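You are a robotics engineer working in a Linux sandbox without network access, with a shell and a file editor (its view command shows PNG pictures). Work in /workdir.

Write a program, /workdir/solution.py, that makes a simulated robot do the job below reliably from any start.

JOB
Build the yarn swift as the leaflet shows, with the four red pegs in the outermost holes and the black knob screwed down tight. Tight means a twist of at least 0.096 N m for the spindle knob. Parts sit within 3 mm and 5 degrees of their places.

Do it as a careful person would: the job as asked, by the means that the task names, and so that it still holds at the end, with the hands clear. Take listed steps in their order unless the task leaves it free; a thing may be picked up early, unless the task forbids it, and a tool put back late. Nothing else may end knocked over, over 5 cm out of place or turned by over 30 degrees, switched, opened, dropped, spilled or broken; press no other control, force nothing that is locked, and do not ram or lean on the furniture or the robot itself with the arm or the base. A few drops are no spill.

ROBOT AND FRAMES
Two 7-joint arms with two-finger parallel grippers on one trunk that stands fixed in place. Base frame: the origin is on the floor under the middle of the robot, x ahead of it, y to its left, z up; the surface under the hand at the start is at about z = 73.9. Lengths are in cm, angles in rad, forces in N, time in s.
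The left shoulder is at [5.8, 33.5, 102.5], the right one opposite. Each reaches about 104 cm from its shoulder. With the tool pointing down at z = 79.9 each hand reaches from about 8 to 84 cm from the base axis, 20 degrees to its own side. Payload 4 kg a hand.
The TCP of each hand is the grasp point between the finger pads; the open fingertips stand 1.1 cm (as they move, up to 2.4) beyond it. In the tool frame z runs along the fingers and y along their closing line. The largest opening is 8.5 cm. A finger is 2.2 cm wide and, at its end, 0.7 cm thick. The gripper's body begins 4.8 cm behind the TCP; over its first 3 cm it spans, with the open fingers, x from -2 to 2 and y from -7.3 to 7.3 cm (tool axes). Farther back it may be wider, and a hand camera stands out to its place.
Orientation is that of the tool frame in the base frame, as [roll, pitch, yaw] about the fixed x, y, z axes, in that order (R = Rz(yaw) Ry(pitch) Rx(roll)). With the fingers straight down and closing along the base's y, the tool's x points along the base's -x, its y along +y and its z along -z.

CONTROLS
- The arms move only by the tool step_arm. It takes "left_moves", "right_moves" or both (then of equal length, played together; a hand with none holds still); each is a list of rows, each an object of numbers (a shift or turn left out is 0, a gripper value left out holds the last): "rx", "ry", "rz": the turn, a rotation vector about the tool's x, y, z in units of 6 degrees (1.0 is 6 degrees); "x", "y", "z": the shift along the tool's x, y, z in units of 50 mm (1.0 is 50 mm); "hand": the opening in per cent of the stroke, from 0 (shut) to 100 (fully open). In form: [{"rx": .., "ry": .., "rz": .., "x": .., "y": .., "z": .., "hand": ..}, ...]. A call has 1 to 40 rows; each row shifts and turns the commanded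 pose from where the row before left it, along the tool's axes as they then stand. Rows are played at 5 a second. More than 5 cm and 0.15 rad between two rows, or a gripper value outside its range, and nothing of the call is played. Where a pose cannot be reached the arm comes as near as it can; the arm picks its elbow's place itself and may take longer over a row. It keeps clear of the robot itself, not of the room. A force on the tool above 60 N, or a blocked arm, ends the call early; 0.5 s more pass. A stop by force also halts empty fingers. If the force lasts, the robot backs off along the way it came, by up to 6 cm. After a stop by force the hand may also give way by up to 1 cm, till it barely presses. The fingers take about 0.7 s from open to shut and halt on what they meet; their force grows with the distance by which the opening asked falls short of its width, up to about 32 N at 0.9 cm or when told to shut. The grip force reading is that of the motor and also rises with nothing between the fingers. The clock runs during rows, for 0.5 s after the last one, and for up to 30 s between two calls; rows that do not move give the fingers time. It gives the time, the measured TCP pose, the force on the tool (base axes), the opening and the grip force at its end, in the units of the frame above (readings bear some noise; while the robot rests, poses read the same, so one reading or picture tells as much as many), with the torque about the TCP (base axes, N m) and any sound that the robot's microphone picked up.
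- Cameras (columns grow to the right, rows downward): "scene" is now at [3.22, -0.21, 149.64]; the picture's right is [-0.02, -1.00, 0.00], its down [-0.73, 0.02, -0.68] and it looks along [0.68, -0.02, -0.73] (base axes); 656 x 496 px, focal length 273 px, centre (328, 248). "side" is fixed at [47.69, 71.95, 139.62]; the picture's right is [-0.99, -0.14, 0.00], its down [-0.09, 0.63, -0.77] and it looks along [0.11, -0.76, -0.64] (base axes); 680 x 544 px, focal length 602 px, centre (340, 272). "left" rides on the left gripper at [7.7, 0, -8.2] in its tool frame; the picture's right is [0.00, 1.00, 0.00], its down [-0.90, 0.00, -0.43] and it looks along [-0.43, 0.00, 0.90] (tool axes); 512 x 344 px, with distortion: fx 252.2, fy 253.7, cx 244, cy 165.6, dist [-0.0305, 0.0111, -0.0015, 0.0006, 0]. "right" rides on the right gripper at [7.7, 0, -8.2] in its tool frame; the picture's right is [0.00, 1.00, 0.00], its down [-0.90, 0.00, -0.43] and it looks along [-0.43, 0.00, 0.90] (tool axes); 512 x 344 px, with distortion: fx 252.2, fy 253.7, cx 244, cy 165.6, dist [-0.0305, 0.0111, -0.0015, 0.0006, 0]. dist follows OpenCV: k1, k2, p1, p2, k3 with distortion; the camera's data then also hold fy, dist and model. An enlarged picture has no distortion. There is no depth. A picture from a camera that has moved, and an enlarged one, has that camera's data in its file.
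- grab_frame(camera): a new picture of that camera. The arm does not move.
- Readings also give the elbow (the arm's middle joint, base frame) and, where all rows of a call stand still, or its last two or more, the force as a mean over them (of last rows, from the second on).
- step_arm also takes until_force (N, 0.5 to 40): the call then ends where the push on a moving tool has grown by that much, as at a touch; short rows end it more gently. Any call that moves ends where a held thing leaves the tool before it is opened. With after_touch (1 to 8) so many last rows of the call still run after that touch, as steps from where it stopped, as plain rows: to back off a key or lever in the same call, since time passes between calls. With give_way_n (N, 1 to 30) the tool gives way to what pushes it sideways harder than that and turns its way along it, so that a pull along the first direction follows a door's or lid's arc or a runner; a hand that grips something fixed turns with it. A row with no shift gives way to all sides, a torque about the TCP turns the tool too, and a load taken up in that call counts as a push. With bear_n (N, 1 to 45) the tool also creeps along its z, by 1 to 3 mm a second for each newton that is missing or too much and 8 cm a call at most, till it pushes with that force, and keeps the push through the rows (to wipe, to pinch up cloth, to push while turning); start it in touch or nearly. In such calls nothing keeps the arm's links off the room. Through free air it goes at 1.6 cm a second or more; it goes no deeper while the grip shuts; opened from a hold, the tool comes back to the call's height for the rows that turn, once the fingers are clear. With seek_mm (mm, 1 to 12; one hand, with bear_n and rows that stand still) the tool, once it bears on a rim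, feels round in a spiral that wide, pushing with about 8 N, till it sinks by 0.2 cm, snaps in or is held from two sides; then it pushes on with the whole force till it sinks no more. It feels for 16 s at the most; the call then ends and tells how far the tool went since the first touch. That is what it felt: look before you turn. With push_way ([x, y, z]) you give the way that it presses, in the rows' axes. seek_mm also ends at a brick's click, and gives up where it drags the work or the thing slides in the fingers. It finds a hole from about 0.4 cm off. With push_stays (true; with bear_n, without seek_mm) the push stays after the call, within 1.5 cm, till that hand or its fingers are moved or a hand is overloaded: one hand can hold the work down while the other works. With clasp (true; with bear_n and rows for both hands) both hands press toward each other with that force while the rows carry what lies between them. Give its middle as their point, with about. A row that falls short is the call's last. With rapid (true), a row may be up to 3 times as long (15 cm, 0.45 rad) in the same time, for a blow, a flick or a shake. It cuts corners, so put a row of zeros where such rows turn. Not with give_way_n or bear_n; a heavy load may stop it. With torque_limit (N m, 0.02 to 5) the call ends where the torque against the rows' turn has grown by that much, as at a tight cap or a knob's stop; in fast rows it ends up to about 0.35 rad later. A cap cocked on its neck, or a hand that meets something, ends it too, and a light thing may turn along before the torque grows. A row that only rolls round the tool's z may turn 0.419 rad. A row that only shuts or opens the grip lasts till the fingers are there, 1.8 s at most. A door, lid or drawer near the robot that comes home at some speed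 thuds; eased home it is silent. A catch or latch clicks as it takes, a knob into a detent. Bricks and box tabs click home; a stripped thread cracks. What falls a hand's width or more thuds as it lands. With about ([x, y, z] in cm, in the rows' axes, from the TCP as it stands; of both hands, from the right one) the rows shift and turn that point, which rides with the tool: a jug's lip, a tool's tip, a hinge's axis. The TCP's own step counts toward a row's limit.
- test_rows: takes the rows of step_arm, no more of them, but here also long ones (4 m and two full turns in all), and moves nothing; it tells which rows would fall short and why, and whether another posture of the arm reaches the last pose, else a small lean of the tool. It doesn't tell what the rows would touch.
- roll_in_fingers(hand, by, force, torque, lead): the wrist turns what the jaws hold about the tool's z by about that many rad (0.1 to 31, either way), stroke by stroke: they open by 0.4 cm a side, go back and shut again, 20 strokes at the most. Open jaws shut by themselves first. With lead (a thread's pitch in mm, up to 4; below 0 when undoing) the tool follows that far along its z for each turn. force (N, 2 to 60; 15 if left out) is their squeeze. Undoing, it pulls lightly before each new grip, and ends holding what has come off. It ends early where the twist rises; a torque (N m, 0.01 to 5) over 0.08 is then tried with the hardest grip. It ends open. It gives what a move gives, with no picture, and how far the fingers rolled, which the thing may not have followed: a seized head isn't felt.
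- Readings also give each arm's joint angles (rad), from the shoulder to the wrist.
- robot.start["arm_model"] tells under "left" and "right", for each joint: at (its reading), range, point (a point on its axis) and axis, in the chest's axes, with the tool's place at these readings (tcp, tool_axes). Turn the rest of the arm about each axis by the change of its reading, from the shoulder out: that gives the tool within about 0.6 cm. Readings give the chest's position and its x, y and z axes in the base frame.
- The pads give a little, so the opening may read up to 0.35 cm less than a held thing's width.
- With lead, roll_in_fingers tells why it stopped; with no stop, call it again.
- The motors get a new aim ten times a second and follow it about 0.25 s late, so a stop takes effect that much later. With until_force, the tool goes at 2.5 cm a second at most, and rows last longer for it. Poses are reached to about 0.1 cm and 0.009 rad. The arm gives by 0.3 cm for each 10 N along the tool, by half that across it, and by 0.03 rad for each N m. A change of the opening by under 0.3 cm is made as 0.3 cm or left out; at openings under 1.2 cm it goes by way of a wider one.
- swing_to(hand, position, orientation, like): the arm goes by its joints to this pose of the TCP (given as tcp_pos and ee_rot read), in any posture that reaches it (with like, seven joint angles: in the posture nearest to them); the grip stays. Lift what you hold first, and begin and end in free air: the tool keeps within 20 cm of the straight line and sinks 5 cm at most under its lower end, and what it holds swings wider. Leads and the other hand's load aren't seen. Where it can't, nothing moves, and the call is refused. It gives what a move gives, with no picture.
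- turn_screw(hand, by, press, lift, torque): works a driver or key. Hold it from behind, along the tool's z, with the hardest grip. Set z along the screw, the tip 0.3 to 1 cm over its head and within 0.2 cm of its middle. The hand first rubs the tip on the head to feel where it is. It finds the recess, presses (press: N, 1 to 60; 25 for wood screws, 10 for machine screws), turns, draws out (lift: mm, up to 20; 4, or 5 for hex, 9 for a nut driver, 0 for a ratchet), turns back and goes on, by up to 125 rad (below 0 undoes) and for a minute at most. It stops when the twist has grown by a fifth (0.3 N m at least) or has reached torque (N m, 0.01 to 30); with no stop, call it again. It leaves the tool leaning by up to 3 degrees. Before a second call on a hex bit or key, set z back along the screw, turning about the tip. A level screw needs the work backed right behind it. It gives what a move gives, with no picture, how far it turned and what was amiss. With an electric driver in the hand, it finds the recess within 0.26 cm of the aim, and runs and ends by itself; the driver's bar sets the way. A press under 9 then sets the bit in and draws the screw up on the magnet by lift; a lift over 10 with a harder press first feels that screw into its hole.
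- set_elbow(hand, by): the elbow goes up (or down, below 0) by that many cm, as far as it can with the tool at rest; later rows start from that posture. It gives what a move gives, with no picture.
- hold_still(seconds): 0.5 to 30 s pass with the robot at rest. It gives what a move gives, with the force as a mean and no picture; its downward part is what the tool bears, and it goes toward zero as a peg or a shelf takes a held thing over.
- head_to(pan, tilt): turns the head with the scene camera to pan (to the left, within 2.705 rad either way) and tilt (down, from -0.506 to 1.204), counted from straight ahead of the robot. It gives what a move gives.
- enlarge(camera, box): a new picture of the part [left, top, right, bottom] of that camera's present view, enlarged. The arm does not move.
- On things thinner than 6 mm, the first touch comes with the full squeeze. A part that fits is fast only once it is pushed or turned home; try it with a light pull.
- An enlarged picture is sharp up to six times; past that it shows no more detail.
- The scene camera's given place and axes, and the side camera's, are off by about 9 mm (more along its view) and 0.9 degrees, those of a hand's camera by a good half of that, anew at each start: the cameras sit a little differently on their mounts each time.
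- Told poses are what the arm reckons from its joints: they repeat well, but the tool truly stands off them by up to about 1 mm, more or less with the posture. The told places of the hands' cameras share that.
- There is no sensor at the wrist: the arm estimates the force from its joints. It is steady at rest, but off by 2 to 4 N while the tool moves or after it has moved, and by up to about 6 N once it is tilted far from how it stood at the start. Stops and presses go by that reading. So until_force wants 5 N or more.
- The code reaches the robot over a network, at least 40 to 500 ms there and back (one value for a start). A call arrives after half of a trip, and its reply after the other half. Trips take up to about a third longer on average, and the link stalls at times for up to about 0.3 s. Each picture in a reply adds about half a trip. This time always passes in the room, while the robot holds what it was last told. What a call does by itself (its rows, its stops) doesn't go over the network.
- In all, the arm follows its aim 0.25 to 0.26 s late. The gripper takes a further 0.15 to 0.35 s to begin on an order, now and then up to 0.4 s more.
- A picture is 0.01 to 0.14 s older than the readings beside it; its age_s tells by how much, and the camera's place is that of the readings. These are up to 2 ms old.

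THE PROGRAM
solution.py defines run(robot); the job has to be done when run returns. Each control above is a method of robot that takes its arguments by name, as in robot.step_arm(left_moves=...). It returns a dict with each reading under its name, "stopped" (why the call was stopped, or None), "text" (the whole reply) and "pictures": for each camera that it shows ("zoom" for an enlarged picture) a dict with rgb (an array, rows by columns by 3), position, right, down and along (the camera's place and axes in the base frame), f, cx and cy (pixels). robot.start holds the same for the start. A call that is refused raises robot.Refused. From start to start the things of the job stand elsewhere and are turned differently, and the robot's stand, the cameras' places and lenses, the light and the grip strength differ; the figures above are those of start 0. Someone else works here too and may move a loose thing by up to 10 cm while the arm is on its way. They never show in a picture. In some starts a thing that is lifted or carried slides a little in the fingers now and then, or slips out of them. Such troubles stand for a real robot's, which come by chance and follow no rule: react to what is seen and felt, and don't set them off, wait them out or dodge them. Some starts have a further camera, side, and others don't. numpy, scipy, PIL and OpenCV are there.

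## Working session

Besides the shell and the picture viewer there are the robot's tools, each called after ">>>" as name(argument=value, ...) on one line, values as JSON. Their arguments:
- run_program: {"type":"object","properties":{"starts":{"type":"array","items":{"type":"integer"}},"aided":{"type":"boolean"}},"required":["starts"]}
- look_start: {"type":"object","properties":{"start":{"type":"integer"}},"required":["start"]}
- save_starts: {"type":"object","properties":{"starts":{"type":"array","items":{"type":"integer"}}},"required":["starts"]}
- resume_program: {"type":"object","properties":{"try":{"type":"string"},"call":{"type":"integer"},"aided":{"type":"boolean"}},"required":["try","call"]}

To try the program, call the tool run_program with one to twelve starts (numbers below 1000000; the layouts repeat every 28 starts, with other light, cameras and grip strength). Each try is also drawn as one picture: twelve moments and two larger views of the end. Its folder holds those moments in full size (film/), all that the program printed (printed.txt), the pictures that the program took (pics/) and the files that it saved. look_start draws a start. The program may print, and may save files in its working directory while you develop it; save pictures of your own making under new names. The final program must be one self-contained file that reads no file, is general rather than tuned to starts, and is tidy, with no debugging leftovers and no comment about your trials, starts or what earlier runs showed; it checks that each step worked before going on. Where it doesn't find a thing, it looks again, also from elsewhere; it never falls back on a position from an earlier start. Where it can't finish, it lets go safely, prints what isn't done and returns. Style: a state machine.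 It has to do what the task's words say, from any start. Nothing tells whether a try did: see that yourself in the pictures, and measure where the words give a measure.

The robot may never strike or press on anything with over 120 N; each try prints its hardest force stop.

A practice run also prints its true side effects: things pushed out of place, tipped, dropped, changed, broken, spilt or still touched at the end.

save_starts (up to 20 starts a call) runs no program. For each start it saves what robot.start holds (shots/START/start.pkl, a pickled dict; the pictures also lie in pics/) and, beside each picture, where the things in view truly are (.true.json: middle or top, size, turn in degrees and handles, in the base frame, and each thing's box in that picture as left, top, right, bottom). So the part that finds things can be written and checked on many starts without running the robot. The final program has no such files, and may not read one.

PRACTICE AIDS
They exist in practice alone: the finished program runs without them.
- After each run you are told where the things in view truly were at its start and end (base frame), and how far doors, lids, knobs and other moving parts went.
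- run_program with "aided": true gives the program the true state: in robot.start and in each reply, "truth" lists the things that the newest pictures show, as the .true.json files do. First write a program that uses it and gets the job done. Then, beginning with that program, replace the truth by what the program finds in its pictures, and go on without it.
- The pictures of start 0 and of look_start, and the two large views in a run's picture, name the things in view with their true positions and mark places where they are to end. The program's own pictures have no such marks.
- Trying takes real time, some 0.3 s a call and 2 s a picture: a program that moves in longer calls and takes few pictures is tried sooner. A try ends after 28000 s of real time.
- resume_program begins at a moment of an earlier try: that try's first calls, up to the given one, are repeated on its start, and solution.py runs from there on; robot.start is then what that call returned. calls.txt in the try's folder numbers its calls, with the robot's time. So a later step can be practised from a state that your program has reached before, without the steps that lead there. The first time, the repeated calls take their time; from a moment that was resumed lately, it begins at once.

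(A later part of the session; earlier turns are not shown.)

```bash
cd /workdir && cat src/k_job.py
```

```text
# ---------------------------------------------------------------- the job

MAT_HEIGHT = 74.5  # a first guess, until the hand cameras have measured it
KNOB_TORQUES = (0.15, 0.15, 0.15, 0.15, 0.11)  # N m for each bout of turning; less at last, if the foot turns along
HEADROOM = 19  # at this height over the mat a hand is clear of all parts
MOST_ENTRIES, MOST_STEPS, MOST_SETBACKS = 7, 40, 25


class State(enum.Enum):
    CALIBRATE, SURVEY, CHOOSE, FETCH, LINE_UP, INSERT, SEAT, VERIFY, TIGHTEN, END = range(10)
    DETOUR, PUSH, TURN_OVER, SET_DOWN, RIGHT_PEG, RECOVER = range(10, 16)


class Builder:
    """The state machine: each state is the method of its name, which returns the next state."""

    def __init__(self, robot):
        self.robot, self.head = robot, Camera(robot, "scene")
        self.arms = [Arm(robot, "left"), Arm(robot, "right")]
        self.scene, self.calibrated = Scene(None), False
        self.arm, self.name = self.arms[0], "foot"  # the hand at work and its part
        self.spot = None  # that part's goal on the mat, if it is not to go on its seat yet
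        self.unchecked, self.checked = set(), set()  # seats that need a close look, and that have just had one
        self.fetches, self.entries = 0, 0  # tries at bringing that part, and at getting it into its seat
        self.watcher, self.steps, self.setbacks = None, 0, 0

    def run(self):
        state = State.CALIBRATE
        while state is not State.END and self.setbacks <= MOST_SETBACKS and self.steps <= MOST_STEPS:
            try:
                state = getattr(self, state.name.lower())()
            except (Setback, self.robot.Refused) as trouble:
                print(f"{state.name.lower()}: {trouble}")
                state, self.setbacks = State.RECOVER, self.setbacks + 1
        self.stand_down()
        undone = [f"seating the {name}" for name in self.scene.waiting()]
        undone += [] if self.scene.tight else ["tightening the knob"]
        print("Not done: " + ", ".join(undone) if undone else "The yarn swift is built.")

    # ------------------------------------------------------------ states

    def calibrate(self):
        """Measures the cameras' errors, the kit's scale and the mat's height on the two arms of the kit."""
        self.rest()
        self.robot.head_to(pan=(0.0, 0.15, -0.15)[self.setbacks % 3], tilt=(0.85, 0.65)[self.setbacks % 2])
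        self.head.error = np.eye(4)
        whole = self.head.look()
        self.scene = Scene(Tray(whole, MAT_HEIGHT))
        rough = [bar.at(pose(whole.on_plane(whole.project(bar.place), MAT_HEIGHT), turn(UP * bar.heading)))
                 for bar in self.bars_from_afar(whole)]
        bars = [self.calibrate_arm(arm, bar) for arm, bar in zip(self.arms, rough)]
        scale, height = np.mean([(bar.scale, bar.place[2]) for bar in bars], axis=0)
        self.scene.scale = scale
        self.rest()
        whole = self.head.look()
        calibrate_head(whole, self.bars_from_afar(whole), bars)
        self.scene, self.calibrated = Scene(Tray(whole, height), scale, bars), True
        return State.SURVEY

    def survey(self):
        """With the hands clear, looks whether all is as it was left, and searches for what is missing."""
        self.rest()
        whole = self.head.look()
        with contextlib.suppress(Setback):  # a tray that is partly hidden is taken to be where it was
            self.scene.note_tray(Tray(whole, self.scene.tray.centre[2]))
        if "pale" in self.scene.seated:
            self.find_cross(whole)
        else:
            self.confirm("foot")
            self.look_for(["foot"], self.head, whole)
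        scene, tray = self.scene, self.scene.tray
        for name in SEATS:
            if name not in self.unchecked | self.checked:
                self.confirm(name)
        if self.unchecked and "foot" in scene.loose:
            self.arm, self.name, self.spot = self.arms[self.setbacks % 2], min(self.unchecked), None
            return State.VERIFY
        self.look_for(scene.missing(), self.head, whole)
        across, swing = tray.half[1] * level(tray.heading + np.pi / 2), (0, 50, -50, 100, -100)[self.setbacks % 5]
        for arm, side in itertools.product(self.arms, (0.15, 0.75)):
            if scene.missing() and self.aim(arm, tray.centre + arm.sign * side * across, swing * DEG, -25 * DEG, 38):
                self.look_for(scene.missing(), arm.camera, arm.camera.look())
        self.rest()
        scene.at_a_loss = bool(scene.missing())
        if scene.at_a_loss:
            raise Setback("not found: " + ", ".join(scene.missing()))
        return State.CHOOSE

    def choose(self):
        """Settles the next step, in the leaflet's order."""
        scene, foot, self.spot = self.scene, self.scene.loose["foot"], None
        cocked = [name for name in scene.waiting() if name in self.checked and kind_of(name) == "peg"]
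        self.steps, self.checked = self.steps + 1, set()
        if cocked:
            self.name, self.unchecked = cocked[0], set(cocked)
            return State.RIGHT_PEG
        if not scene.seated:
            spot = best_spot(self.arms, scene.tray, foot, scene.things("foot"))
            if length(spot - foot.place) > 1 or not foot.upright:
                self.name, self.spot = "foot", foot.at(pose(spot))
                return State.FETCH
        if "knob" in scene.seated and not scene.tight:
            self.name = "knob"
            return State.TIGHTEN
        if not scene.waiting():
            return State.END
        self.name = scene.waiting()[0]
        if self.name == "pale":
            scene.cross_heading = best_cross(self.arms, scene.tray, foot.place, scene.scale, scene.things())[1]
        if kind_of(self.name) == "peg":
            self.pair_peg_and_hole()
        return State.FETCH if self.route().way() else State.DETOUR

    def detour(self):
        """Looks closely at a part that no hand can take straight to its seat, and settles how to get it there."""
        part = self.scene.loose[self.name]
        self.arm = self.nearest_arm(part.middle)
        for swing, lean in ((0, -20), (60, -10), (-60, -10), (0, -40)):
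            if (self.aim(self.arm, part.middle, swing * DEG, lean * DEG, 28)
                    and self.arm.camera.look().shows(part.shape, self.scene.things(self.name)).mean() > 0.5):
                self.sight()
                break
        self.rest()
        if self.route().way():
            return State.FETCH
        self.spot = self.route().stopover()
        return State.FETCH if self.spot else State.PUSH

    def push(self):
        """Makes room round a part that no hand can take: turns the cross, or slides the part away."""
        push = self.route().push(self.steps)
        self.arm, stances = push.stroke(self.arms)
        self.arm.grip(0)
        self.travel(self.arm, stances[0].shifted(UP * 4))
        self.reach_for(stances[0])
        self.scene = push.scenes[-1]
        self.arm.move(*stances, stances[-2], step=0.35, touch=12)
        self.travel(self.arm, self.arm.stance.shifted(UP * 7))
        return State.SURVEY

    def fetch(self):
        """Goes over the part, looks until it is seen to keep still, and takes it."""
        self.fetches, self.entries = self.fetches + 1, 0
        for _ in range(6):
            before = self.scene.loose[self.name]
            self.arm, grasp = self.best_grasp()
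            self.arm.grip(opening_for(before))
            self.travel(self.arm, grasp.shifted(UP * 7))
            part = self.sight()
            turned = min(nearest(part.headings() - grasp.heading, 0), key=abs)
            if length(part.middle - before.middle) < 0.3 and abs(turned) < 0.2 and part.axis @ before.axis > 0.98:
                break
        else:
            raise Setback(f"the {self.name} does not keep still")
        arm = self.arm
        place = part.middle + turn(UP * turned) @ (grasp.place - before.middle)
        self.reach_for(Stance(place, grasp.heading + turned, grasp.lean))
        if isinstance(part, Bar):  # a grip would not tell that an arm was moved along its length
            sure(fit(part, [arm.camera.look()], [0.2] * 3, [DEG] * 3, hidden_by=self.scene.things(self.name)))
        arm.take(part)
        self.scene.forget(self.name)
        arm.check_load()
        if part.kind == "peg" and part.upright:
            self.gauge_tilt()
        return State.TURN_OVER if part.overturned else State.SET_DOWN if self.spot else State.LINE_UP

    def turn_over(self):
        """Passes an overturned arm of the kit to the other hand, which takes it from another side."""
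        giver, taker, self.spot = self.arm, self.free_arm(), None
        meeting = np.array([60.0, 0.0, self.scene.tray.centre[2] + HEADROOM])
        self.travel(giver, giver.stance.at_least(meeting[2] - 6))
        self.travel(giver, Stance(meeting, np.pi, giver.stance.lean))
        self.measure_load()
        along, bank = giver.held.pose[:3, 0], giver.sign * (45 if abs(giver.load.axis[1]) > 0.7 else 90) * DEG
        spin = turn(-AHEAD * bank) @ turn(np.cross(along, AHEAD * np.sign(along[0])))
        giver.move(Stance.of(pose(meeting, spin @ giver.tool[:3, :3]), np.pi))
        grasp = Stance(giver.held.middle - AHEAD * BAR_GRIP, np.pi, 0.0, bank)
        grasp = grasp.advanced(GRIPS[self.name][2] - fingertip(BAR_WIDTH))
        taker.grip(opening_for(giver.load) + 1)
        taker.move(grasp.advanced(-14), step=4.0)
        taker.move(grasp, step=0.5, touch=12)
        taker.take(giver.held)
        self.arm, other = (taker, giver) if taker.holds() else (giver, taker)
        other.load = None
        other.grip(opening_for(self.arm.load))
        other.move(other.stance.advanced(-14))
        self.rest(but=self.arm)
        self.arm.move(Stance(meeting, np.pi - self.arm.sign * np.pi / 2, 0.0))
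        view = self.head.look(self.arm.held.shape)
        self.arm.held = sure(settle(self.arm.held, [view], 0.3, self.arm.camera.hidden_by))
        if self.arm.held.overturned:
            raise Setback(f"the {self.name} arm is not yet right side up")
        return State.LINE_UP

    def set_down(self):
        """Carries the load to its spot on the mat and lets go."""
        self.travel(self.arm, self.best_placing())
        with contextlib.suppress(Setback):  # a load that is not seen clearly is set down as it was reckoned
            self.measure_load()
        stance = self.best_placing()
        self.travel(self.arm, stance)
        self.arm.move(stance, step=0.3, touch=8)
        self.let_go()
        self.sight()
        self.fetches = 0
        return State.SURVEY

    def line_up(self):
        """Carries the load to its seat and, seen from above and from the side, holds it just over the mouth."""
        self.entries += 1
        if self.entries > MOST_ENTRIES:
            raise Setback(f"the {self.name} does not go in")
        arm, stance = self.arm, self.best_placing()
        over = stance.shifted(UP * (SEATS[self.name].depth + 1.2))
        self.travel(arm, self.clear_of_hole(over) if arm.load.kind == "peg" else over)
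        self.watcher = watcher = self.post_watcher()
        watcher.agree_on(self.measure(watcher.base))
        for gap in (1.2, 0.35):
            goal = self.goal()
            stance = Planner.placing(arm, arm.load, goal.moved(watcher.mouth - goal.place), stance.heading)
            arm.move(stance.at_least(arm.stance.place[2]), stance.shifted(UP * gap), step=0.7)
            watcher.follow()
        if arm.load.kind == "peg":
            arm.align(watcher.axis)
            watcher.follow()
        other_aim = 0.06 * level(self.entries * np.pi / 2) * (self.entries > 2)
        for _ in range(10):
            if arm.trim(watcher.aside + other_aim):
                watcher.follow()
        return State.INSERT

    def insert(self):
        """Lowers the load a millimetre at a time until it is seen to go in; from a rim it backs off."""
        watcher = self.watcher
        lowered, step = watcher.entered, 0.1
        while step > 0 or lowered > -0.3:
            self.arm.nudge(-UP * step)
            watcher.follow()
            lowered += step
            if watcher.entered > 0.3:
                return State.SEAT
            if watcher.pressed > 0.06 or lowered - watcher.entered > 0.3:
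                step = -0.2
        return State.LINE_UP

    def seat(self):
        """Sets the load home and lets go."""
        depth = SEATS[self.name].depth * self.scene.scale
        if self.arm.load.kind != "peg":
            self.slide_down_spindle(depth)
        elif not self.sink_peg(depth):
            return State.LINE_UP
        self.unchecked.add(self.name)
        self.let_go()
        self.fetches = 0
        return State.VERIFY

    def verify(self):
        """Looks closely whether a part sits on its seat."""
        scene, name, goal = self.scene, self.name, self.goal()
        height = self.post_watcher().height_of(goal)
        self.unchecked.remove(name)
        if height < np.inf:
            self.checked.add(name)
            scene.forget(name)
            scene.loose[name] = goal.moved(UP * height)
        elif goal.kind == "peg":
            scene.forget(name)
        if height > 0.25:
            raise Setback(f"the {name} is not seated")
        scene.note_seated(name)
        return State.SURVEY

    def right_peg(self):
        """Nearly shuts the fingers round a peg that is cocked in its hole, so that it stands up and drops home."""
        scene, seat, peg = self.scene, SEATS[self.name], self.scene.loose[self.name]
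        self.arm = arm = self.nearest_arm(peg.place)
        planner, wanted = self.planner(peg), arm.inward(peg.place) + (0, 60, -60)[self.steps % 3] * DEG
        grasp = min((planner.grasp(arm, heading, lean, peg) for heading in peg.headings() for lean in LEANS),
                    key=lambda grasp: planner.strain(arm, grasp, wanted) + 5 * abs(grasp.heading - wanted))
        arm.grip(opening_for(peg) + 1)
        self.travel(arm, grasp.shifted(UP * 7))
        bar = sure(fit(scene.part(seat.base), [arm.camera.look()], (0.4, 0.4, 0.2), [DEG] * 3, about=peg.place,
                       hidden_by=scene.things(seat.base)))
        self.reach_for(grasp.shifted((seat.mouth(bar) - peg.place) * (1, 1, 0)))
        arm.grip(*[GRIPS["peg"][1] * peg.scale + 0.2] * 6, opening_for(peg))
        self.travel(arm, arm.stance.shifted(UP * 8))
        return State.VERIFY

    def tighten(self):
        """Screws the knob down until the twist rises, and looks whether it went down."""
        scene = self.scene
        self.arm = arm = self.nearest_arm(self.goal().place)

        def grasp():
            return self.planner(self.goal()).grasp(arm, arm.inward(self.goal().place), 0, self.goal())

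        self.rest(but=arm)
        arm.grip(opening_for(self.goal()))
        self.travel(arm, grasp().shifted(UP * 5))
        scene.loose["foot"] = sure(settle(scene.loose["foot"], [arm.camera.look()], 0.4, scene.things("foot"), 0.1))
< truncated lines 304-343 >
...f.robot.Refused) as trouble:
            print(f"The hands may not be clear: {trouble}")

    # ------------------------------------------------------------ choosing

    def goal(self):
        """The part at work, posed where it is to go."""
        return self.spot or self.scene.goal(self.name)

    def free_arm(self):
        return self.arms[self.arm is self.arms[0]]

    def nearest_arm(self, point):
        return min(self.arms, key=lambda arm: arm.span(point))

    def planner(self, part):
        return Planner(self.scene.obstacles(self.name), part)

    def route(self):
        return Route(self.arms, self.scene, self.name, self.spot)

    def placings(self, goal):
        return self.planner(goal).placings(self.arm, self.arm.load, goal, self.arm.stance.heading)

    def best_grasp(self):
        """The best way to take the part; another one each time once that has failed twice."""
        way = self.route().way(skip=3 * max(0, self.fetches - 2) % 10)
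        if not way:
            raise Setback(f"no hand can take the {self.name} where it is to go")
        self.rest(but=way[0])
        return way

    def best_placing(self):
        for _, stance in self.placings(self.goal())[:8]:
            if self.arm.can_pass(stance.shifted(UP * 6), stance):
                return stance
        raise Setback(f"the hand cannot set the {self.name} down")

    def clear_of_hole(self, over):
        """A stance beyond the hole, in which the peg does not hide it from the hand's camera."""
        arm, rim = self.arm, self.goal().world(ring(1.1, TENON, 12))
        for ahead in np.arange(1.5 + 6 * abs(over.lean), 14):
            stance = over.shifted(1.3 * UP + ahead * level(over.heading))
            if not arm.load.hides(arm.mount[:3, 3], carried(np.linalg.inv(stance.tool), rim)).any():
                break
        return stance

    def pair_peg_and_hole(self):
        """Takes the farther hole of an arm first, so that no peg is reached over, and the easiest peg for it."""
        scene, loose, waiting = self.scene, self.scene.loose, self.scene.waiting()
        arm = self.nearest_arm(loose[self.name].place)
        holes = [name for name in waiting if SEATS[name].base == SEATS[self.name].base]
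        self.name = max(holes, key=lambda name: arm.span(scene.on_seat(name).place))
        peg = min(waiting, key=lambda name: Route(self.arms, scene, name, self.goal()).cost())
        loose[self.name], loose[peg] = loose[peg], loose[self.name]

    # ------------------------------------------------------------ moving

    def travel(self, arm, goal):
        """Goes up, across and down, no higher than things on the way require; stays clear above the goal."""
        hand = np.vstack([gripper_skin(arm.opening)] + ([arm.load.shape] if arm.load else []))
        margin, obstacles = 1.2 if isinstance(arm.load, Turned) else 2.2, self.scene.obstacles()

        def clear_height(stance):
            rise = obstacles.rise(carried(stance.tool, hand), margin)
            return stance.place[2] + rise if rise else 0

        height = max(map(clear_height, [arm.stance, *arm.stance.way_to(goal, 1.5, 0.07)]))
        if arm.load and height > arm.stance.place[2]:
            arm.move(arm.stance.at_least(min(height, arm.stance.place[2] + 2)), step=0.15)
        legs = arm.raised(arm.stance, height), arm.raised(goal, height), goal.at_least(clear_height(goal))
        for stance, touch in zip(legs, (None, None, 12 if arm.load else None)):
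            if length(np.subtract(stance.tool, arm.tool)).max() > 0.1:
                arm.move(stance, step=2.5 if arm.load else 4.0, touch=touch)

    def reach_for(self, grasp):
        arm = self.arm
        arm.move(grasp.at_least(arm.stance.place[2] - 1), grasp, step=0.5, touch=12)
        if length(arm.stance.place - grasp.place) > 0.5:
            raise Setback(f"the hand met something above the {self.name}")

    def slide_down_spindle(self, depth):
        """Goes down, and a little to each side where the load catches on the end of the thread."""
        arm = self.arm
        home = arm.stance.shifted(UP * (self.watcher.entered - depth))
        for attempt in range(12):
            there = home.shifted(0.1 * level(attempt * 135 * DEG) * (attempt > 0))
            caught = arm.move(there.at_least(arm.stance.place[2] - 0.1), there, step=0.5, touch=8 + attempt)
            if not caught or arm.stance.place[2] - home.place[2] < (0.12 if attempt < 3 else 0.3):
                return
        raise Setback(f"the {self.name} sticks on the spindle")

    def sink_peg(self, depth):
        """Lowers a peg in line with its hole till it just bears on the level arm; False if it does not get there."""
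        watcher, slack = self.watcher, 0.07
        for _ in range(45):
            gap, pressed = depth - watcher.entered, watcher.pressed
            slack += 0.012 * (pressed > 0.04)
            if pressed > -0.1 and gap < (slack if pressed > 0.04 else -0.1):
                self.arm.nudge(UP * 0.1 * (pressed > 0.06))
                return True
            if watcher.entered < 0.1:
                break
            step = -0.1 if pressed > 0.15 else 0.2 if gap - pressed > 0.25 else 0.1
            aside = watcher.aside * (pressed > 0.04 or length(watcher.aside) > 0.06) / 2
            self.arm.align(watcher.axis, aside - UP * step)
            watcher.follow()
        return False

    def put_down(self):
        """Lowers the load, if it is still there, onto whatever is under it, and lets go."""
        arm = self.arm
        if arm.holds():
            drop = (arm.held.shape[:, 2] - self.scene.obstacles().ground(arm.held.shape)).min()
            arm.play(arm.rows([arm.stance.shifted(-UP * max(drop, 0))], 0.5, 0.13), touch=8)
        self.let_go()

    def let_go(self):
        """Opens the fingers and rises off the part."""
        self.scene.loose[self.name] = self.arm.held
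        self.arm.release()
        self.travel(self.arm, self.arm.stance.shifted(UP * 8))

    def rest(self, but=None):
        mat = self.scene.tray.centre[2] if self.scene.tray else MAT_HEIGHT
        for arm in self.arms:
            if arm is not but and length(arm.stance.place - arm.rest.place) > 3:
                arm.retire(mat + HEADROOM)

    def aim(self, arm, point, swing, lean, distance):
        """Points the hand's camera at a point from well above all parts; False if the arm cannot."""
        heading, height = arm.inward(point) + swing, self.scene.tray.centre[2] + (HEADROOM if self.calibrated else 13)
        stances = (arm.standing(point - tool_axes(heading, lean) @ carried(arm.mount, UP * distance), heading, lean)
                   .at_least(height) for lean in np.arange(lean, 1, 2 * DEG))
        stance = next((stance for stance in stances if arm.bend(stance) > arm.LEAST_BEND), None)
        self.rest(but=arm)
        if not (stance and arm.reaches(stance, 0) and arm.can_pass(stance)):
            return False
        arm.move(stance, step=4.0)
        return True

    def post_watcher(self):
        """Sends the free hand to where it sees the seat from the side, across the line of the other's sight."""
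        arm, seat, scene = self.arm, SEATS[self.name], self.scene
        free, mouth = self.free_arm(), seat.mouth(scene.part(seat.base))
        stances = lookouts(free, mouth, arm.stance.heading, scene.tray, scene.things(self.name))
        stance = next(filter(free.can_pass, stances[:12]), None)
        if not stance:
            raise Setback(f"the {free.side} hand finds no place to watch from")
        free.grip(WIDE_OPEN)
        self.travel(free, stance)
        return Watcher(free.camera, arm, scene, self.name)

    # ------------------------------------------------------------ looking

    def bars_from_afar(self, whole):
        """The two bars as they fit the uncalibrated head's pictures, from left to right."""
        bars = []
        for kind in ("pale", "dark"):
            for middle, heading in patches(kind, whole, self.scene.tray, [], 3):
                bar = Bar(kind, pose(middle - UP * PATCHES[kind][2], turn(UP * heading)), self.scene.scale)
                view = self.head.look(bar.shape)
                bar = fit_whole_bar(bar, view, (0.7, 0.7, 2.5), view.frame[:3, :3])
                if bar.quality > SURE:
                    bars.append(bar)
                    break
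            else:
                raise Setback(f"the {kind} arm is not in sight")
        return sorted(bars, key=lambda bar: -bar.place[1])

    def calibrate_arm(self, arm, rough):
        """Looks at a bar from several sides, which gives the camera's error and the bar's place and scale."""
        arm.camera.error = np.eye(4)
        self.aim(arm, rough.middle, nearest(rough.heading + np.pi / 2 - arm.inward(rough.middle), 0, np.pi),
                 -20 * DEG, 38)
        view = arm.camera.look()
        first = sure(fit_whole_bar(rough, view, (0.8, 1.5, 1.3), rough.pose[:3, :3]))
        seen = [Edges(first, view, ()).match(0.06)]
        bar = first = first.at(pose(first.place, turn(UP * first.heading)))
        end = min(Bar.holes[[1, 4]], key=lambda hole: abs(arm.span(bar.world(hole)) - 45))
        for point, swing, lean in ((end, 0, -35), (end, -100, 0), (end, 0, 12), (end, 100, 0), (end * 0, 0, -15)):
            if self.aim(arm, bar.world(point), swing * DEG, lean * DEG, 23):
                view = arm.camera.look(around(bar.world(point), 5))
                sighting = fit(bar, [view], (0.8, 0.8, 1), np.array([0.7, 0.7, 1.5]) * DEG, about=bar.world(point))
                if sighting.quality > SURE:
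                    seen.append(Edges(sighting, view, ()).match(0.06))
                    bar = calibrate_hand(arm.camera, seen, first)
        if len(seen) < 5 or bar.quality < 0.7:
            raise Setback(f"the {arm.side} camera's views of the {bar.kind} arm do not agree")
        return bar

    def confirm(self, name):
        """Looks with the head whether a loose part is still there, or whether a peg stands in its hole."""
        scene = self.scene
        if name in scene.loose or kind_of(name) == "peg" and scene.tight:
            part, others = scene.loose.get(name) or scene.on_seat(name), scene.things(name)
            view = self.head.look(part.shape)
            seen = settle(part, [view], 0.5, others, 0.2 if name in scene.loose else 0.5)
            if seen.quality < SURE:
                if name in scene.seated:
                    self.unchecked.add(name)
                elif view.shows(part.shape, others).mean() > 0.4:
                    scene.forget(name)
            elif name not in scene.loose:
                scene.note_seated(name)
            elif length(seen.middle - part.middle) > 0.6:
                scene.loose[name] = scene.tray.surfaced(seen, view.eye)

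    def find_cross(self, whole):
        """Looks with the head where the swift stands, how its arms have turned, and whether the dark one is tipped."""
        hub = self.scene.part("pale").place

        def sighting(scene, name, shift, tilt):
            bar, view = scene.part(name), self.head.look(scene.part("pale").world(ring(BAR_LENGTH / 2, BAR_HEIGHT)))
            return fit(bar, [view], (shift, shift / 2, 0.25), np.array(tilt) * DEG, bar.pose[:3, :3],
                       hidden_by=scene.things(name))

        def guesses():
            yield hub, self.scene.cross_heading, 0.5
            for spot, heading in patches("pale", whole, self.scene.tray, [], 3):
                yield hub, heading, 0.5
                yield whole.on_plane(whole.project(spot), hub[2] + BAR_HEIGHT), heading, 2.0

        pale = sure(likeliest(sighting(self.scene.with_cross(place, heading), "pale", shift, (0.5, 1, 3))
                              for place, heading, shift in guesses()))
        self.scene = self.scene.with_cross(pale.place, pale.heading)
        if self.scene.tight:
            dark = sighting(self.scene, "dark", 0.4, (0.3, 2.5, 1))
            self.scene.dark_tip = -np.arcsin(dark.pose[2, 0]) if dark.quality > SURE else self.scene.dark_tip

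    def look_for(self, names, camera, whole):
        scene = self.scene
        for name in names:
            if name in scene.missing():
                part = search(camera, whole, kind_of(name), scene)
                scene.loose.update({name: part} if part else {})
        scene.note_block()

    def sight(self):
        """Measures the part at work from where the hand stands, and follows it if it was moved."""
        scene, camera = self.scene, self.arm.camera
        part = scene.loose.pop(self.name)
        views = [camera.look(), camera.look(part.close_up)]
        seen = settle(part, views, 0.6, scene.things(), 0.5)
        if seen.quality < SURE:
            seen = search(camera, views[0], part.kind, scene)
        if not seen:
            scene.doubted.append(part.middle)
            raise Setback(f"the {self.name} is not where it was")
        scene.loose[self.name] = scene.tray.surfaced(seen, views[0].eye)
        return scene.loose[self.name]

    def sight_load(self, tries=3):
        """The load as the hand's own camera sees it, and the views."""
        arm, held = self.arm, self.arm.held
        views = [arm.camera.look(), arm.camera.look(held.world(held.focus))]
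        tipped = 1 if held.kind in ("collar", "knob") else 4
        return sure(likeliest(fit(held, views, (0.25 * play, 0.1, 0.3 * play),
                                  np.array([0.5, tipped * play, 0.7]) * DEG, arm.tool[:3, :3],
                                  arm.stance.place, self.scene.things(), tries) for play in (1, 3))), views

    def gauge_tilt(self):
        """Just lifts a peg that stood plumb, and learns from it by how much the camera misjudges its tilt."""
        arm = self.arm
        arm.move(arm.stance.shifted(UP * 1.5), step=0.15)
        with contextlib.suppress(Setback):  # nothing is learnt from a peg that has slid already
            spin = np.cross(self.sight_load(tries=0)[0].axis, arm.held.axis)
            arm.tilt_error = spin @ arm.tool[:3, :3] if length(spin) < CLEAR_TILT else None

    def measure_load(self):
        """Measures how the load sits in the fingers; returns the views."""
        arm, (seen, views) = self.arm, self.sight_load()
        if arm.tilt_error is not None:
            seen = seen.moved(spin=turn(arm.tool[:3, :3] @ arm.tilt_error), about=seen.world(UP * TENON))
        arm.note_load(seen, arm.FINEST_TILT)
        return views

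    def measure(self, base):
        """Measures the load and, in the same pictures, the base that it is to go on; returns the base."""
        seat = SEATS[self.name]
        views = [*self.measure_load(), self.arm.camera.look(around(seat.mouth(base), 2))]
        tilt = np.array([0.3, 0.3, 1]) * DEG * isinstance(base, Bar)
        return sure(fit(base, views, (0.4, 0.4, 0.15), tilt, about=seat.mouth(base),
                        hidden_by=[self.arm.held, *self.scene.things(seat.base)]))


def run(robot):
    Builder(robot).run()
```

```bash
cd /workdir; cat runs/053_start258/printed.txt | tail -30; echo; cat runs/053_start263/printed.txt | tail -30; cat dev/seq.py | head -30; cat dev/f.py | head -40
```

```text
fetch: the collar is not in the hand
INJECTED DROP collar at [67.39 -1.98 80.75] call 104
line_up: the collar is not in the hand
INJECTED DROP knob at [63.51 -3.3  86.02] call 350
line_up: the knob is not in the hand
line_up: the foot is not seen clearly
survey: the left arm fell short
INJECTED DROP peg at [64.5  37.08 84.24] call 585
line_up: still held after the injected drop
set_down: the left arm fell short
survey: not found: peg 1
survey: not found: peg 4
INJECTED DROP peg at [58.15 37.67 86.02] call 797
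line_up: the peg is not in the hand
detour: the peg 4 is not where it was
detour: the peg 4 is not where it was
detour: the peg 4 is not where it was
survey: not found: peg 4
detour: the peg 4 is not where it was
detour: the peg 4 is not where it was
detour: the peg 4 is not where it was
Not done: seating the peg 4

INJECTED DROP knob at [ 65.59 -14.37  85.51] call 288
line_up: the knob is not in the hand
INJECTED DROP peg at [74.53 14.63 88.12] call 421
line_up: the peg is not in the hand
INJECTED DROP peg at [53.21  9.02 87.01] call 553
line_up: the peg is not in the hand
verify: the peg 1 is not seated
INJECTED DROP peg at [75.18 18.22 78.25] call 1086
set_down: the peg is not in the hand
fetch: the peg 3 is not where it was
detour: the peg 3 is not where it was
detour: the peg 3 is not where it was
detour: the peg 3 is not where it was
detour: the peg 3 is not where it was
detour: the peg 3 is not where it was
detour: the peg 3 is not where it was
detour: the peg 3 is not where it was
detour: the peg 3 is not where it was
detour: the peg 4 is not where it was
survey: not found: peg 4
detour: the peg 4 is not where it was
Not done: seating the peg 4
"""seq.py RUN [from] [to]: compact state sequence"""
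import sys,re
a=int(sys.argv[2]) if len(sys.argv)>2 else 0; b=int(sys.argv[3]) if len(sys.argv)>3 else 1e9
out=[];n=0
for l in open(f'/workdir/runs/{sys.argv[1]}/trace.txt'):
    m=re.match(r'\[(\d+)\] t=\S+ (\w+) (.*?) (left|right)(.*)',l)
    if m:
        n=int(m[1])
        if a<=n<=b and m[2] not in('SURVEY','CHOOSE','INSERT','SEAT'): out.append(f"{n}:{m[2].lower()}"+(f" {m[3].replace(' ','')}" if m[2] in('FETCH','DETOUR','VERIFY') else ''))
    elif not l.startswith(' ') and a<=n<=b: out.append('!'+l.strip()[:60]+'!')
print(' '.join(out))
"""f.py RUN ids...: draws the recorded fits (a trailing r: refit with the present source). exec me for cases()/redo()."""
exec(open('/workdir/dev/h.py').read()); np.set_printoptions(precision=2)
import functools
@functools.lru_cache(3)
def chunk(run_,k): return pickle.load(open(f'/workdir/runs/{run_}/log{k:02d}.pkl','rb'))
def entry(run_,n): return chunk(run_,n//150)[n%150]
def thing(p): return Fingers(*p[1:]) if p[0]=='fingers' else Block(*p) if p[0]=='block' else new_part('collar',pose(),1) if p[0]=='stand' else new_part(*p)
def cases(*pats): return [dict(c,run=d.split('/')[-2],id=i) for r in pats for d in sorted(glob.glob(f'/workdir/runs/{r}/fits.pkl')) for i,c in enumerate(pickle.load(open(d,'rb')))]
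def unpack(c):
    vs=[]
    for n,told,name,err,fing in c['views']:
        pic=entry(c['run'],n)[2]['pictures']['zoom']
        vs.append(View({**pic,'rgb':cv2.imdecode(pic['png'],1)},types.SimpleNamespace(name=name,error=err,hidden_by=[thing(a) for a in fing]))); vs[-1].told=told
    return thing(c['part']),vs,[thing(h) for h in c['hid']]
def redo(c,**k):
    p,vs,hid=unpack(c); a=dict(shift=c['shift'],tilt=c['tilt'],axes=c['axes'],about=c['about'],hidden_by=hid,tries=c['tries']); a.update(k)
    return fit(p,vs,**a)
def show(cs,again=False,cols=3,W=640,last=False,**k):
    ims=[];lb=[]
    for c in cs:
        p,vs,hid=unpack(c); r=redo(c,**k) if again else thing(c['res'])
        for v in vs[-1:] if last else vs: ims.append(draw(v,[r],hid,k=2 if W>700 else 1)); lb.append(f"{c['run']} #{c['id']} [{c['n']}] {c['who']} {r.kind} q{r.quality or c['q']:.2f}")
    mont(ims,min(cols,len(ims)),W=W,labels=lb)
if sys.argv[0].endswith('/f.py'):
    C=cases(sys.argv[1]); show([C[int(x)] for x in sys.argv[2:] if x.isdigit()],'r' in sys.argv,last='l' in sys.argv)
```

```bash
cd /workdir && cat src/e_find.py src/h_scene.py
```

```text
# ---------------------------------------------------------------- the work place

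CELL = 0.25  # cm a pixel in views from above
WORK_PLACE = np.array([62.0, 0.0, 0.0])  # the middle of what both arms reach
TRAY_HALF, RIM_HEIGHT, RIM_WIDTH, TRAY_FLOOR = (15.0, 40.5), 0.45, 0.9, 0.6
BEHIND_TRAY = 15  # unless a part lies farther, the hands keep within this of the tray's far side, clear of the leaflet

# Red, green and blue against the mat's; the spread in the logs of red over green, blue over green and brightness.
COLOURS = {
    "foot": ((2.33, 1.56, 1.33), (0.17, 0.2, 0.3)),
    "pale": ((2.33, 1.56, 1.33), (0.17, 0.2, 0.3)),
    "dark": ((1.2, 0.77, 0.8), (0.2, 0.2, 0.3)),
    "collar": ((2.4, 2.05, 2.55), (0.14, 0.2, 0.35)),
    "knob": ((0.72, 0.6, 0.77), (0.14, 0.15, 0.65)),
    "peg": ((1.5, 0.38, 0.38), (0.42, 9, 0.85)),
}


def tones(rgb):
    logs = np.log(rgb + 6)
    return np.stack([logs[..., 0] - logs[..., 1], logs[..., 2] - logs[..., 1], np.log(rgb.mean(-1) + 6)], -1)


def likeness(rgb, mat, kind):
    """How well colours suit a kind of thing, which may be overexposed, in a light that gives the mat this colour."""
    ratios, spread = COLOURS[kind]
    gaps = [length((tones(rgb) - tones(np.minimum(mat * ratios * light, 255))) / spread) for light in (1, 1.2)]
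    return np.exp(-0.5 * np.min(gaps, axis=0) ** 2).astype(np.float32)


def plan_grid(centre, heading, half, cell=CELL):
    """Places on a level rectangle, as a picture whose columns run along `heading`."""
    along, across = np.meshgrid(*[cell * np.arange(-int(size / cell), int(size / cell) + 1) for size in half],
                                indexing="ij")
    return centre + along[..., None] * level(heading) + across[..., None] * level(heading + np.pi / 2)


def best_run(weights):
    """The run of cells over the middle whose weights add up to the most."""
    sums, middle = np.cumsum(np.r_[0, weights]), len(weights) // 2
    return slice(sums[:middle].argmin(), middle + sums[middle:].argmax())


class Tray:
    """The green mat: its middle, the heading of its short side and its half sizes."""

    def __init__(self, view, height):
        self.centre, self.heading, self.half = WORK_PLACE + UP * height, 0.0, np.array(TRAY_HALF)
        glare = cv2.dilate(view.rgb[..., 0], np.ones((3, 3))) > 225
        red, blue = np.moveaxis(tones(view.rgb), -1, 0)[:2] + glare
        self.fit_middle(view, -np.minimum(np.maximum(red, blue + 0.12), 0.2))
        for step in (self.fit_middle, self.fit_sides):
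            mat = view.project(self.grid(0))
            step(view, (red < np.percentile(view.sample(mat, red), 30) + 0.13)
                 & (blue < np.percentile(view.sample(mat, blue), 60) + 0.15))
        if max(abs(self.half / TRAY_HALF - 1)) > 0.13:
            raise Setback("the tray is not seen whole")

    def fit_middle(self, view, green):
        """Moves to where, within the arms' reach, a rectangle of the mat's size stands out most."""
        grid = plan_grid(WORK_PLACE + UP * self.centre[2], 0, (40, 85), 0.5)
        seen, best = view.sample(view.project(grid), green.astype(np.float32)), 0
        in_reach = (abs(grid - WORK_PLACE)[..., :2] < (24, 48)).all(-1)
        for heading in np.arange(-40, 41, 2) * DEG:
            margin = (self.half - abs(plan_grid(np.zeros(3), -heading, (50, 50), 0.5))[..., :2]).min(-1)
            inner, outer = margin > 0, (margin < 0) & (margin > -5)
            contrast = cv2.filter2D(seen, -1, inner / inner.sum() - outer / outer.sum()) * in_reach
            if contrast.max() > best:
                best, self.centre, self.heading = contrast.max(), grid.reshape(-1, 3)[contrast.argmax()], heading

    def fit_sides(self, view, green):
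        """Becomes the rectangle near by that takes in the most green and the least else."""
        centre, best = self.centre, 0
        for heading in self.heading + np.arange(-5, 5.1, 0.2) * DEG:
            grid = plan_grid(centre, heading, np.add(TRAY_HALF, (2, 4)))
            votes = view.sample(view.project(grid), green.astype(np.float32)) - 0.2
            columns = best_run(votes.sum(0))
            rows = best_run(votes[:, columns].sum(1))
            if votes[rows, columns].sum() > best:
                best, inside = votes[rows, columns].sum(), grid[rows, columns]
                self.centre, self.heading, self.half = inside.mean((0, 1)), heading, np.r_[inside.shape[:2]] * CELL / 2

    @property
    def pose(self):
        return pose(self.centre, turn(UP * self.heading))

    def grid(self, beyond, cell=CELL):
        return plan_grid(self.centre, self.heading, self.half + beyond, cell)

    def margin(self, points):
        """How far inside the rim the points lie."""
        return (self.half - abs((points - self.centre) @ turn(UP * self.heading))[..., :2]).min(-1)

    def behind(self, points):
        """How far beyond the far side the farthest of the points lies."""
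        return ((points - self.centre) @ level(self.heading)).max() - self.half[0]

    def floor(self, points):
        """The height of the mat, the rim or the table under the points."""
        margin = self.margin(points)
        return self.centre[2] + np.where(margin > 0, 0, np.where(margin > -RIM_WIDTH, RIM_HEIGHT, -TRAY_FLOOR))

    def surfaced(self, part, eye):
        """A part that was fitted too deep, brought up onto the mat or the table along the line of sight."""
        sunk = self.centre[2] - TRAY_FLOOR * (self.margin(part.shape).min() < -RIM_WIDTH) - part.shape[:, 2].min()
        return part.moved((eye - part.middle) * max(sunk, 0) / (eye - part.middle)[2])


class Obstacles:
    """The tray and things on it, as upright columns to keep clear of."""

    def __init__(self, tray, things, behind=BEHIND_TRAY):
        rows = np.array([column for thing in things for column in thing.columns()]).reshape(-1, 6)
        self.starts, ends, self.behind = rows[:, :2] @ (1, 1j), rows[:, 2:4] @ (1, 1j), behind
        self.tray, self.runs, self.radii, self.tops = tray, ends - self.starts + 1e-6, rows[:, 4], rows[:, 5]

    def beside(self, points):
        """How far each point lies outside each column, seen from above."""
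        offsets = points[:, None, :2] @ (1, 1j) - self.starts
        return abs(offsets - np.clip((offsets * self.runs ** -1).real, 0, 1) * self.runs) - self.radii

    def room(self, points):
        """The least gap between the points and the columns, with some allowance for sideways errors."""
        behind = self.behind - self.tray.behind(points)
        low = points[points[:, 2] < self.tops.max(initial=0) + 4]
        return np.maximum(self.beside(low) - 0.25, low[:, 2:] - self.tops).min(initial=behind)

    def ground(self, points, margin=0.0):
        """The height of the highest thing under each point, or within `margin` of it."""
        return np.maximum(self.tray.floor(points), ((self.beside(points) < margin) * self.tops).max(1, initial=0))

    def rise(self, points, margin):
        """How far the points have to go up to clear everything by `margin`."""
        return max(0.0, (self.ground(points, margin) + margin - points[:, 2]).max())


# ---------------------------------------------------------------- finding things

SURE = 0.6  # the share of its outline that has to show of a part in its expected place

# Length, width and height of the patch that each thing makes.
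PATCHES = {"foot": (14, 14, 2), "pale": (42, 3.2, 1.5), "dark": (42, 3.2, 1.5),
           "collar": (3.2, 3.2, 1), "knob": (3.2, 3.2, 1.7), "peg": (7, 1.6, 0.9)}
LOOK_ALIKES = {"peg": "peg", "knob": "dark", "collar": "pale"}


def sure(part):
    if part.quality < SURE:
        raise Setback(f"the {part.kind} is not seen clearly")
    return part


def likeliest(fits):
    """Of fits that are made one by one, the first that is clearly right, or else the best, if there is any."""
    best = None
    for part in fits:
        best = part if best is None or part.quality > best.quality else best
        if best.quality > best.clear:
            break
    return best


def patches(kind, view, tray, known, count):
    """Middles and headings of the likeliest patches of the kind's colour and size, apart from known things."""
    long, wide, height = PATCHES[kind]
    mat = tray.grid(-2, 2.0).reshape(-1, 3)
    mat = mat[view.shows(mat, known)]
    if len(mat) < 10:
        return []
    image = likeness(view.rgb, np.median(view.sample(view.project(mat)[None])[0], axis=0), kind)
    for part in known:
        for corners in (part.world(solid.corners) for solid in part.solids):
            if LOOK_ALIKES.get(kind) == part.kind and view.depth(corners).min() > 3:
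                cv2.fillConvexPoly(image, cv2.convexHull(view.project(corners).round().astype(np.int32)), 0)
    grid = tray.grid(BEHIND_TRAY + 5) + UP * height
    above = view.sample(view.project(grid), np.pad(image[1:-1, 1:-1], 1))
    offsets = plan_grid(np.zeros(3), tray.heading, [long / 2 + 1.75] * 2)
    headings = np.arange(0, np.pi, wide / long / 2) if long > wide else np.zeros(1)
    scores = []
    for heading in headings:
        along, across = abs(offsets @ level(heading)), abs(offsets @ level(heading + np.pi / 2))
        outside = np.hypot(np.maximum(along - (long - wide) / 2, 0), across) - wide / 2
        inner, outer = outside < -0.2, (outside > 0.4) & (outside < 1.5)
        scores.append(cv2.filter2D(above, -1, (inner / inner.sum() - outer / outer.sum()).astype(np.float32)))
    score, way = np.max(scores, axis=0) / (1 - np.minimum(tray.margin(grid), 0) / 30), np.argmax(scores, axis=0)
    found = []
    while len(found) < count and score.max() > 0.12:
        peak = np.unravel_index(score.argmax(), score.shape)
        found.append((grid[peak], headings[way[peak]]))
        along, across = (abs((grid - grid[peak]) @ level(found[-1][1] + quarter)) for quarter in (0, np.pi / 2))
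        score[(along < 0.7 * long) & (across < wide)] = 0
    return found


def attitudes(kind, heading):
    """The ways in which a kind of thing may rest, the usual one first: its axes and the height of its middle."""
    def tipped(towards, angle=90):
        return turn(UP * towards) @ turn([0, angle * DEG, 0])

    if kind == "collar":
        return [(np.eye(3), COLLAR_HEIGHT / 2)] + [(tipped(step * 30 * DEG), 1.63) for step in range(6)]
    if kind == "knob":
        return ([(tipped(0, angle), KNOB_HEIGHT / 2) for angle in (0, 180)]
                + [(tipped(step * 30 * DEG, 88), 1.55) for step in range(12)])
    if kind == "peg":
        return [(np.eye(3), PEG_HEIGHT / 2 + 0.1), (tipped(heading), 0.88), (tipped(heading + np.pi), 0.88)]
    if kind == "foot":
        return [(np.eye(3), SPINDLE_TOP / 2)] + [(tipped(step * 60 * DEG, 9), SPINDLE_TOP / 2 + 1) for step in range(6)]
    flat = turn(UP * heading)
    rolled = [(flat @ turn(AHEAD * roll * DEG), 1.5) for roll in (90, 25, -25, 65, -65)]
    slanted = [(tipped(heading, slope) @ turn(AHEAD * roll * DEG), 4.0) for roll in (0, 90) for slope in (9, -9)]
    return [(flat, BAR_HEIGHT / 2), *rolled, *slanted]


def marks(bar, view, hidden_by):
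    """For each point on the bar's ends and holes, whether the view shows it."""
    edges = Edges(bar, view, hidden_by)
    on_marks = abs(edges.points[:, 1]) < BAR_WIDTH / 2 - 0.1
    return edges.match(0.06).found[on_marks] if on_marks.any() else np.zeros(0)


def settle_bar(bar, views, shift, hidden_by, height):
    """Fits a bar; since long edges prove little, its ends and holes decide how far along and which way up it lies."""
    axes, tilt = turn(UP * bar.heading), np.array([4 * height, 3 * height, 3 * shift]) * DEG
    best = bar = fit(bar, views, (shift, shift, height), tilt, axes, hidden_by=hidden_by)
    shown, eye = marks(bar, views[0], hidden_by), bar.local(views[0].eye)
    rolls = (0, np.pi) if abs(eye[2] - BAR_HEIGHT / 2) > 0.45 * abs(eye[1]) else (0,)
    for roll in rolls if np.sum(shown - 0.7) < 12 else ():
        twin = bar.moved(spin=turn(roll * bar.pose[:3, 0]), about=bar.middle)
        twin = fit(twin, views, (2.5, shift / 2, height / 2), tilt / 4, axes, hidden_by=hidden_by)
        twin_shown = marks(twin, views[0], hidden_by)
        if np.sum(twin_shown - 0.6) > np.sum(shown - 0.6) + 3:
            best, shown = twin, twin_shown
    best.quality *= np.sqrt((shown.sum() + 3) / (len(shown) + 5))
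    return best


def settle(part, views, shift, hidden_by, height=0.3):
    """Fits a part that rests somewhere near where it is thought to be."""
    if isinstance(part, Bar):
        return settle_bar(part, views, shift, hidden_by, height)
    spread = (shift, shift, height)
    if abs(part.axis[2]) > 0.998:
        plumb = part.moved(spin=turn(np.cross(part.axis, UP * part.axis[2])), about=part.middle)
        return fit(plumb, views, spread, hidden_by=hidden_by)
    return fit(part, views, spread, np.array([5, 5, 10]) * DEG, turn(UP * bearing(part.axis)), hidden_by=hidden_by)


def fit_whole_bar(bar, view, shift, axes):
    """Fits a bar that may be a hole or more out of place along its length."""
    step = (HOLE_PLACES[1] - HOLE_PLACES[0]) * bar.pose[:3, 0]
    for sides in ([0], [-1, 0, 1], [0]):
        bar = max((fit(bar.moved(side * step), [view], shift, [1.2 * DEG] * 3, axes) for side in sides),
                  key=lambda part: part.quality)
    return bar


def candidates(kind, patch, view, scene):
    """Fits of the kind at a patch, in each attitude and on each surface along that line of sight."""
    (spot, heading), known, scale = patch, scene.things(), scene.scale
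    ground = Obstacles(scene.tray, [thing for thing in known if thing.kind not in ("collar", "knob", "peg")]).ground
    surfaces = sorted({*ground(line(spot, view.on_plane(view.project(spot), spot[2] + 10), 1.0)).round(1)})
    for (axes, height), surface in itertools.product(attitudes(kind, heading), surfaces):
        part = new_part(kind, pose(axes=axes), scale)
        over_patch = (SPINDLE_TOP / 2 - PATCHES[kind][2]) * (kind == "foot")
        middle = view.on_plane(view.project(spot), surface + height * scale - over_patch)
        if surface < ground(middle[None], 0.5)[0] + 1.6:
            part = part.moved(middle + UP * over_patch - part.middle)
            part = settle(part, [view], 0.7, known, 1.2 if isinstance(part, Bar) else 0.4)
            if 0.45 < part.quality < part.clear:
                part = likeliest([part, settle(part, [view], 0.4, known, 0.7 if isinstance(part, Bar) else 0.2)])
            part = scene.tray.surfaced(part, view.eye)
            part.quality -= scene.doubt(part, view.eye) + 0.4 * max(0, 0.75 - view.shows(part.shape, known).mean())
            yield part


def search(camera, whole, kind, scene):
    """A thing of this kind that the camera sees apart from the known ones, or None."""
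    long, wide, _ = PATCHES[kind]

    def fits():
        for patch in patches(kind, whole, scene.tray, scene.things(), 3):
            ends = patch[0] + np.outer((-1, 1), level(patch[1])) * (long - wide) / 2
            view = camera.look(np.vstack([around(end, wide / 2 + 1.5) for end in ends]))
            yield from candidates(kind, patch, view, scene)

    part = likeliest(fits())
    return part if part and part.quality > part.likely else None


# ---------------------------------------------------------------- the swift

class Seat(NamedTuple):
    """Where a part goes: on which part, where in that part's frame, and how far in from the first touch."""
    base: str
    place: tuple
    depth: float

    def mouth(self, base):
        return base.world(self.place + UP * self.depth)


def on_spindle(height, recess=0.0):
    return Seat("foot", (0, 0, height), SPINDLE_TOP - recess - height)


def in_hole(bar, side):
    return Seat(bar, (side * HOLE_PLACES[-1], 0, BAR_HEIGHT - TENON), TENON)


SEATS = {  # in the leaflet's order
    "collar": on_spindle(FOOT_HEIGHT),
    "pale": on_spindle(FOOT_HEIGHT + COLLAR_HEIGHT),
    "dark": on_spindle(FOOT_HEIGHT + COLLAR_HEIGHT, BAR_HEIGHT / 2),
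    "knob": on_spindle(SPINDLE_TOP - 0.5),
    "peg 1": in_hole("dark", -1), "peg 2": in_hole("dark", 1),
    "peg 3": in_hole("pale", -1), "peg 4": in_hole("pale", 1),
}
THREAD_PITCH, THREAD_LENGTH = 0.125, 0.78


def kind_of(name):
    return name.split()[0]


class Scene:
    """What is known of the kit: where the loose parts were last seen, and what is put together."""

    def __init__(self, tray, scale=1.0, bars=()):
        self.tray, self.scale = tray, scale
        self.loose = {bar.kind: Bar(bar.kind, bar.pose, scale) for bar in bars}
        self.seated, self.tight, self.cross_heading = [], False, 0.0
        self.dark_tip = 0.0  # a single peg may weigh its end of the dark arm down
        self.block = None
        self.doubted = []  # places at which a close look found nothing
        self.at_a_loss = False  # after a search in vain, fainter leads and doubted ones are taken up too

    def missing(self):
        return [name for name in ("foot", *self.waiting()) if name not in self.loose]

    def waiting(self):
        return [name for name in SEATS if name not in self.seated]

    def forget(self, name):
        self.loose.pop(name, None)
        self.seated = [other for other in self.seated if other != name]

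    def note_seated(self, name):
        self.forget(name)
        self.seated.append(name)

    def note_block(self):
        """Places the block by the pegs that stand in it, and forgets any that seemed to lie inside it."""
        places = [part.place for part in self.loose.values() if part.kind == "peg" and part.upright]
        if len(places) > 2 and not self.block:
            places = carried(np.linalg.inv(self.tray.pose), places) * (1, 1, 0)
            self.block = Block("block", self.tray.pose @ pose((places.min(0) + places.max(0)) / 2), self.scale)
            self.loose = {name: part for name, part in self.loose.items() if not self.buries(part)}

    def note_tray(self, tray):
        """Follows the tray, with all that is on it, if it has been shifted."""
        shift, turned = tray.pose @ np.linalg.inv(self.tray.pose), tray.heading - self.tray.heading
        seen_whole = length(tray.half - self.tray.half) < 0.7
        if seen_whole and length(tray.centre - self.tray.centre) + abs(turned) * TRAY_HALF[1] > 1:
            self.block = self.block and self.block.at(shift @ self.block.pose)
            self.loose = {name: part.at(shift @ part.pose) for name, part in self.loose.items()}
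            self.tray, self.cross_heading = tray, self.cross_heading + turned

    def buries(self, part):
        solid = [thing for thing in self.things(part.kind) if thing.kind in ("block", "foot")]
        core = part.middle + 0.6 * (part.shape - part.middle)
        return (Obstacles(self.tray, solid).ground(core, -0.4) > core[:, 2] + 0.5).any()

    def doubt(self, part, eye):
        """How much speaks against a thing that seems to be seen like this."""
        looked_in_vain = any(length((part.middle - place)[:2]) < 3 for place in self.doubted)
        edge_on = isinstance(part, Bar) and part.edge_on(eye)
        seen_twice = any(length(np.cross(part.middle - eye, other.middle - eye)) < 1.2 * length(part.middle - eye)
                         for other in self.things() if part.resembles(other))
        return (0.06 * (not part.upright) + 0.01 * max(0, -self.tray.margin(part.middle)) + 0.2 * edge_on
                + 0.5 * seen_twice + 0.25 * self.buries(part) + (-0.06 if self.at_a_loss else 0.12 * looked_in_vain))

    def part(self, name):
        return self.on_seat(name) if name in self.seated else self.loose[name]

    def on_seat(self, name):
        seat, axes = SEATS[name], turn(UP * self.cross_heading)
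        base = self.part(seat.base)
        place = base.world(seat.place - UP * THREAD_LENGTH * (name == "knob" and self.tight))
        if name == "dark":
            axes = axes @ turn(UP * np.pi / 2) @ turn([0, self.dark_tip, 0])
        return new_part(kind_of(name), pose(place, base.pose[:3, :3] if isinstance(base, Bar) else axes), self.scale)

    def goal(self, name):
        """A part as it is to be held on its seat: level, even if that is tipped."""
        part = self.on_seat(name)
        return part.at(pose(part.place, turn(UP * bearing(part.pose[:3, 0]))))

    def after(self, turned=0.0, **moved):
        """The scene as it will be once the cross is turned or loose parts are moved."""
        twin = copy.copy(self)
        twin.cross_heading, twin.loose = self.cross_heading + turned, {**self.loose, **moved}
        return twin

    def with_cross(self, hub, heading):
        """The scene with the pale arm lying this way and, if that is elsewhere, the swift standing under this hub."""
        foot = self.loose["foot"]
        shift = (hub - foot.place) * (1, 1, 0)
        return self.after(nearest(heading - self.cross_heading, 0, np.pi),
                          foot=foot.moved(shift * (length(shift) > 0.5)))

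    def things(self, *but):
        names = [*self.loose, *(self.seated if "foot" in self.loose else ())]
        return [self.part(name) for name in names if name not in but] + [self.block] * bool(self.block)

    def obstacles(self, *but):
        strays = (self.tray.behind(part.middle) + 4 for part in self.loose.values())
        return Obstacles(self.tray, self.things(*but), max([BEHIND_TRAY, *strays]))

    def spots(self, name, near):
        """The part as it might rest on free places of the mat, the nearest places first."""
        part, obstacles = new_part(kind_of(name), pose(), self.scale), self.obstacles(name)
        headings = {"peg": (0, 45, 90, 135), "pale": (90, 82, 98), "dark": (90, 82, 98)}.get(part.kind, (0,))
        count = 1 if part.kind in ("foot", "pale", "dark") else None
        ways = [way for heading in headings for way in attitudes(part.kind, self.tray.heading + heading * DEG)[:count]]
        ways = list({axes.tobytes(): (axes, height) for axes, height in ways}.values())
        places = free_spots(obstacles, *((2.5, 1.5) if isinstance(part, Bar) else (4.5, 3.0)))
        for place, (axes, height) in itertools.product(sorted(places, key=lambda place: length(place - near)), ways):
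            spot = part.at(pose(place + (UP * height - axes[:, 2] * part.height / 2) * self.scale, axes))
            if obstacles.beside(spot.shape).min() > 1 and self.tray.margin(spot.shape).min() > 0.5:
                yield spot
```

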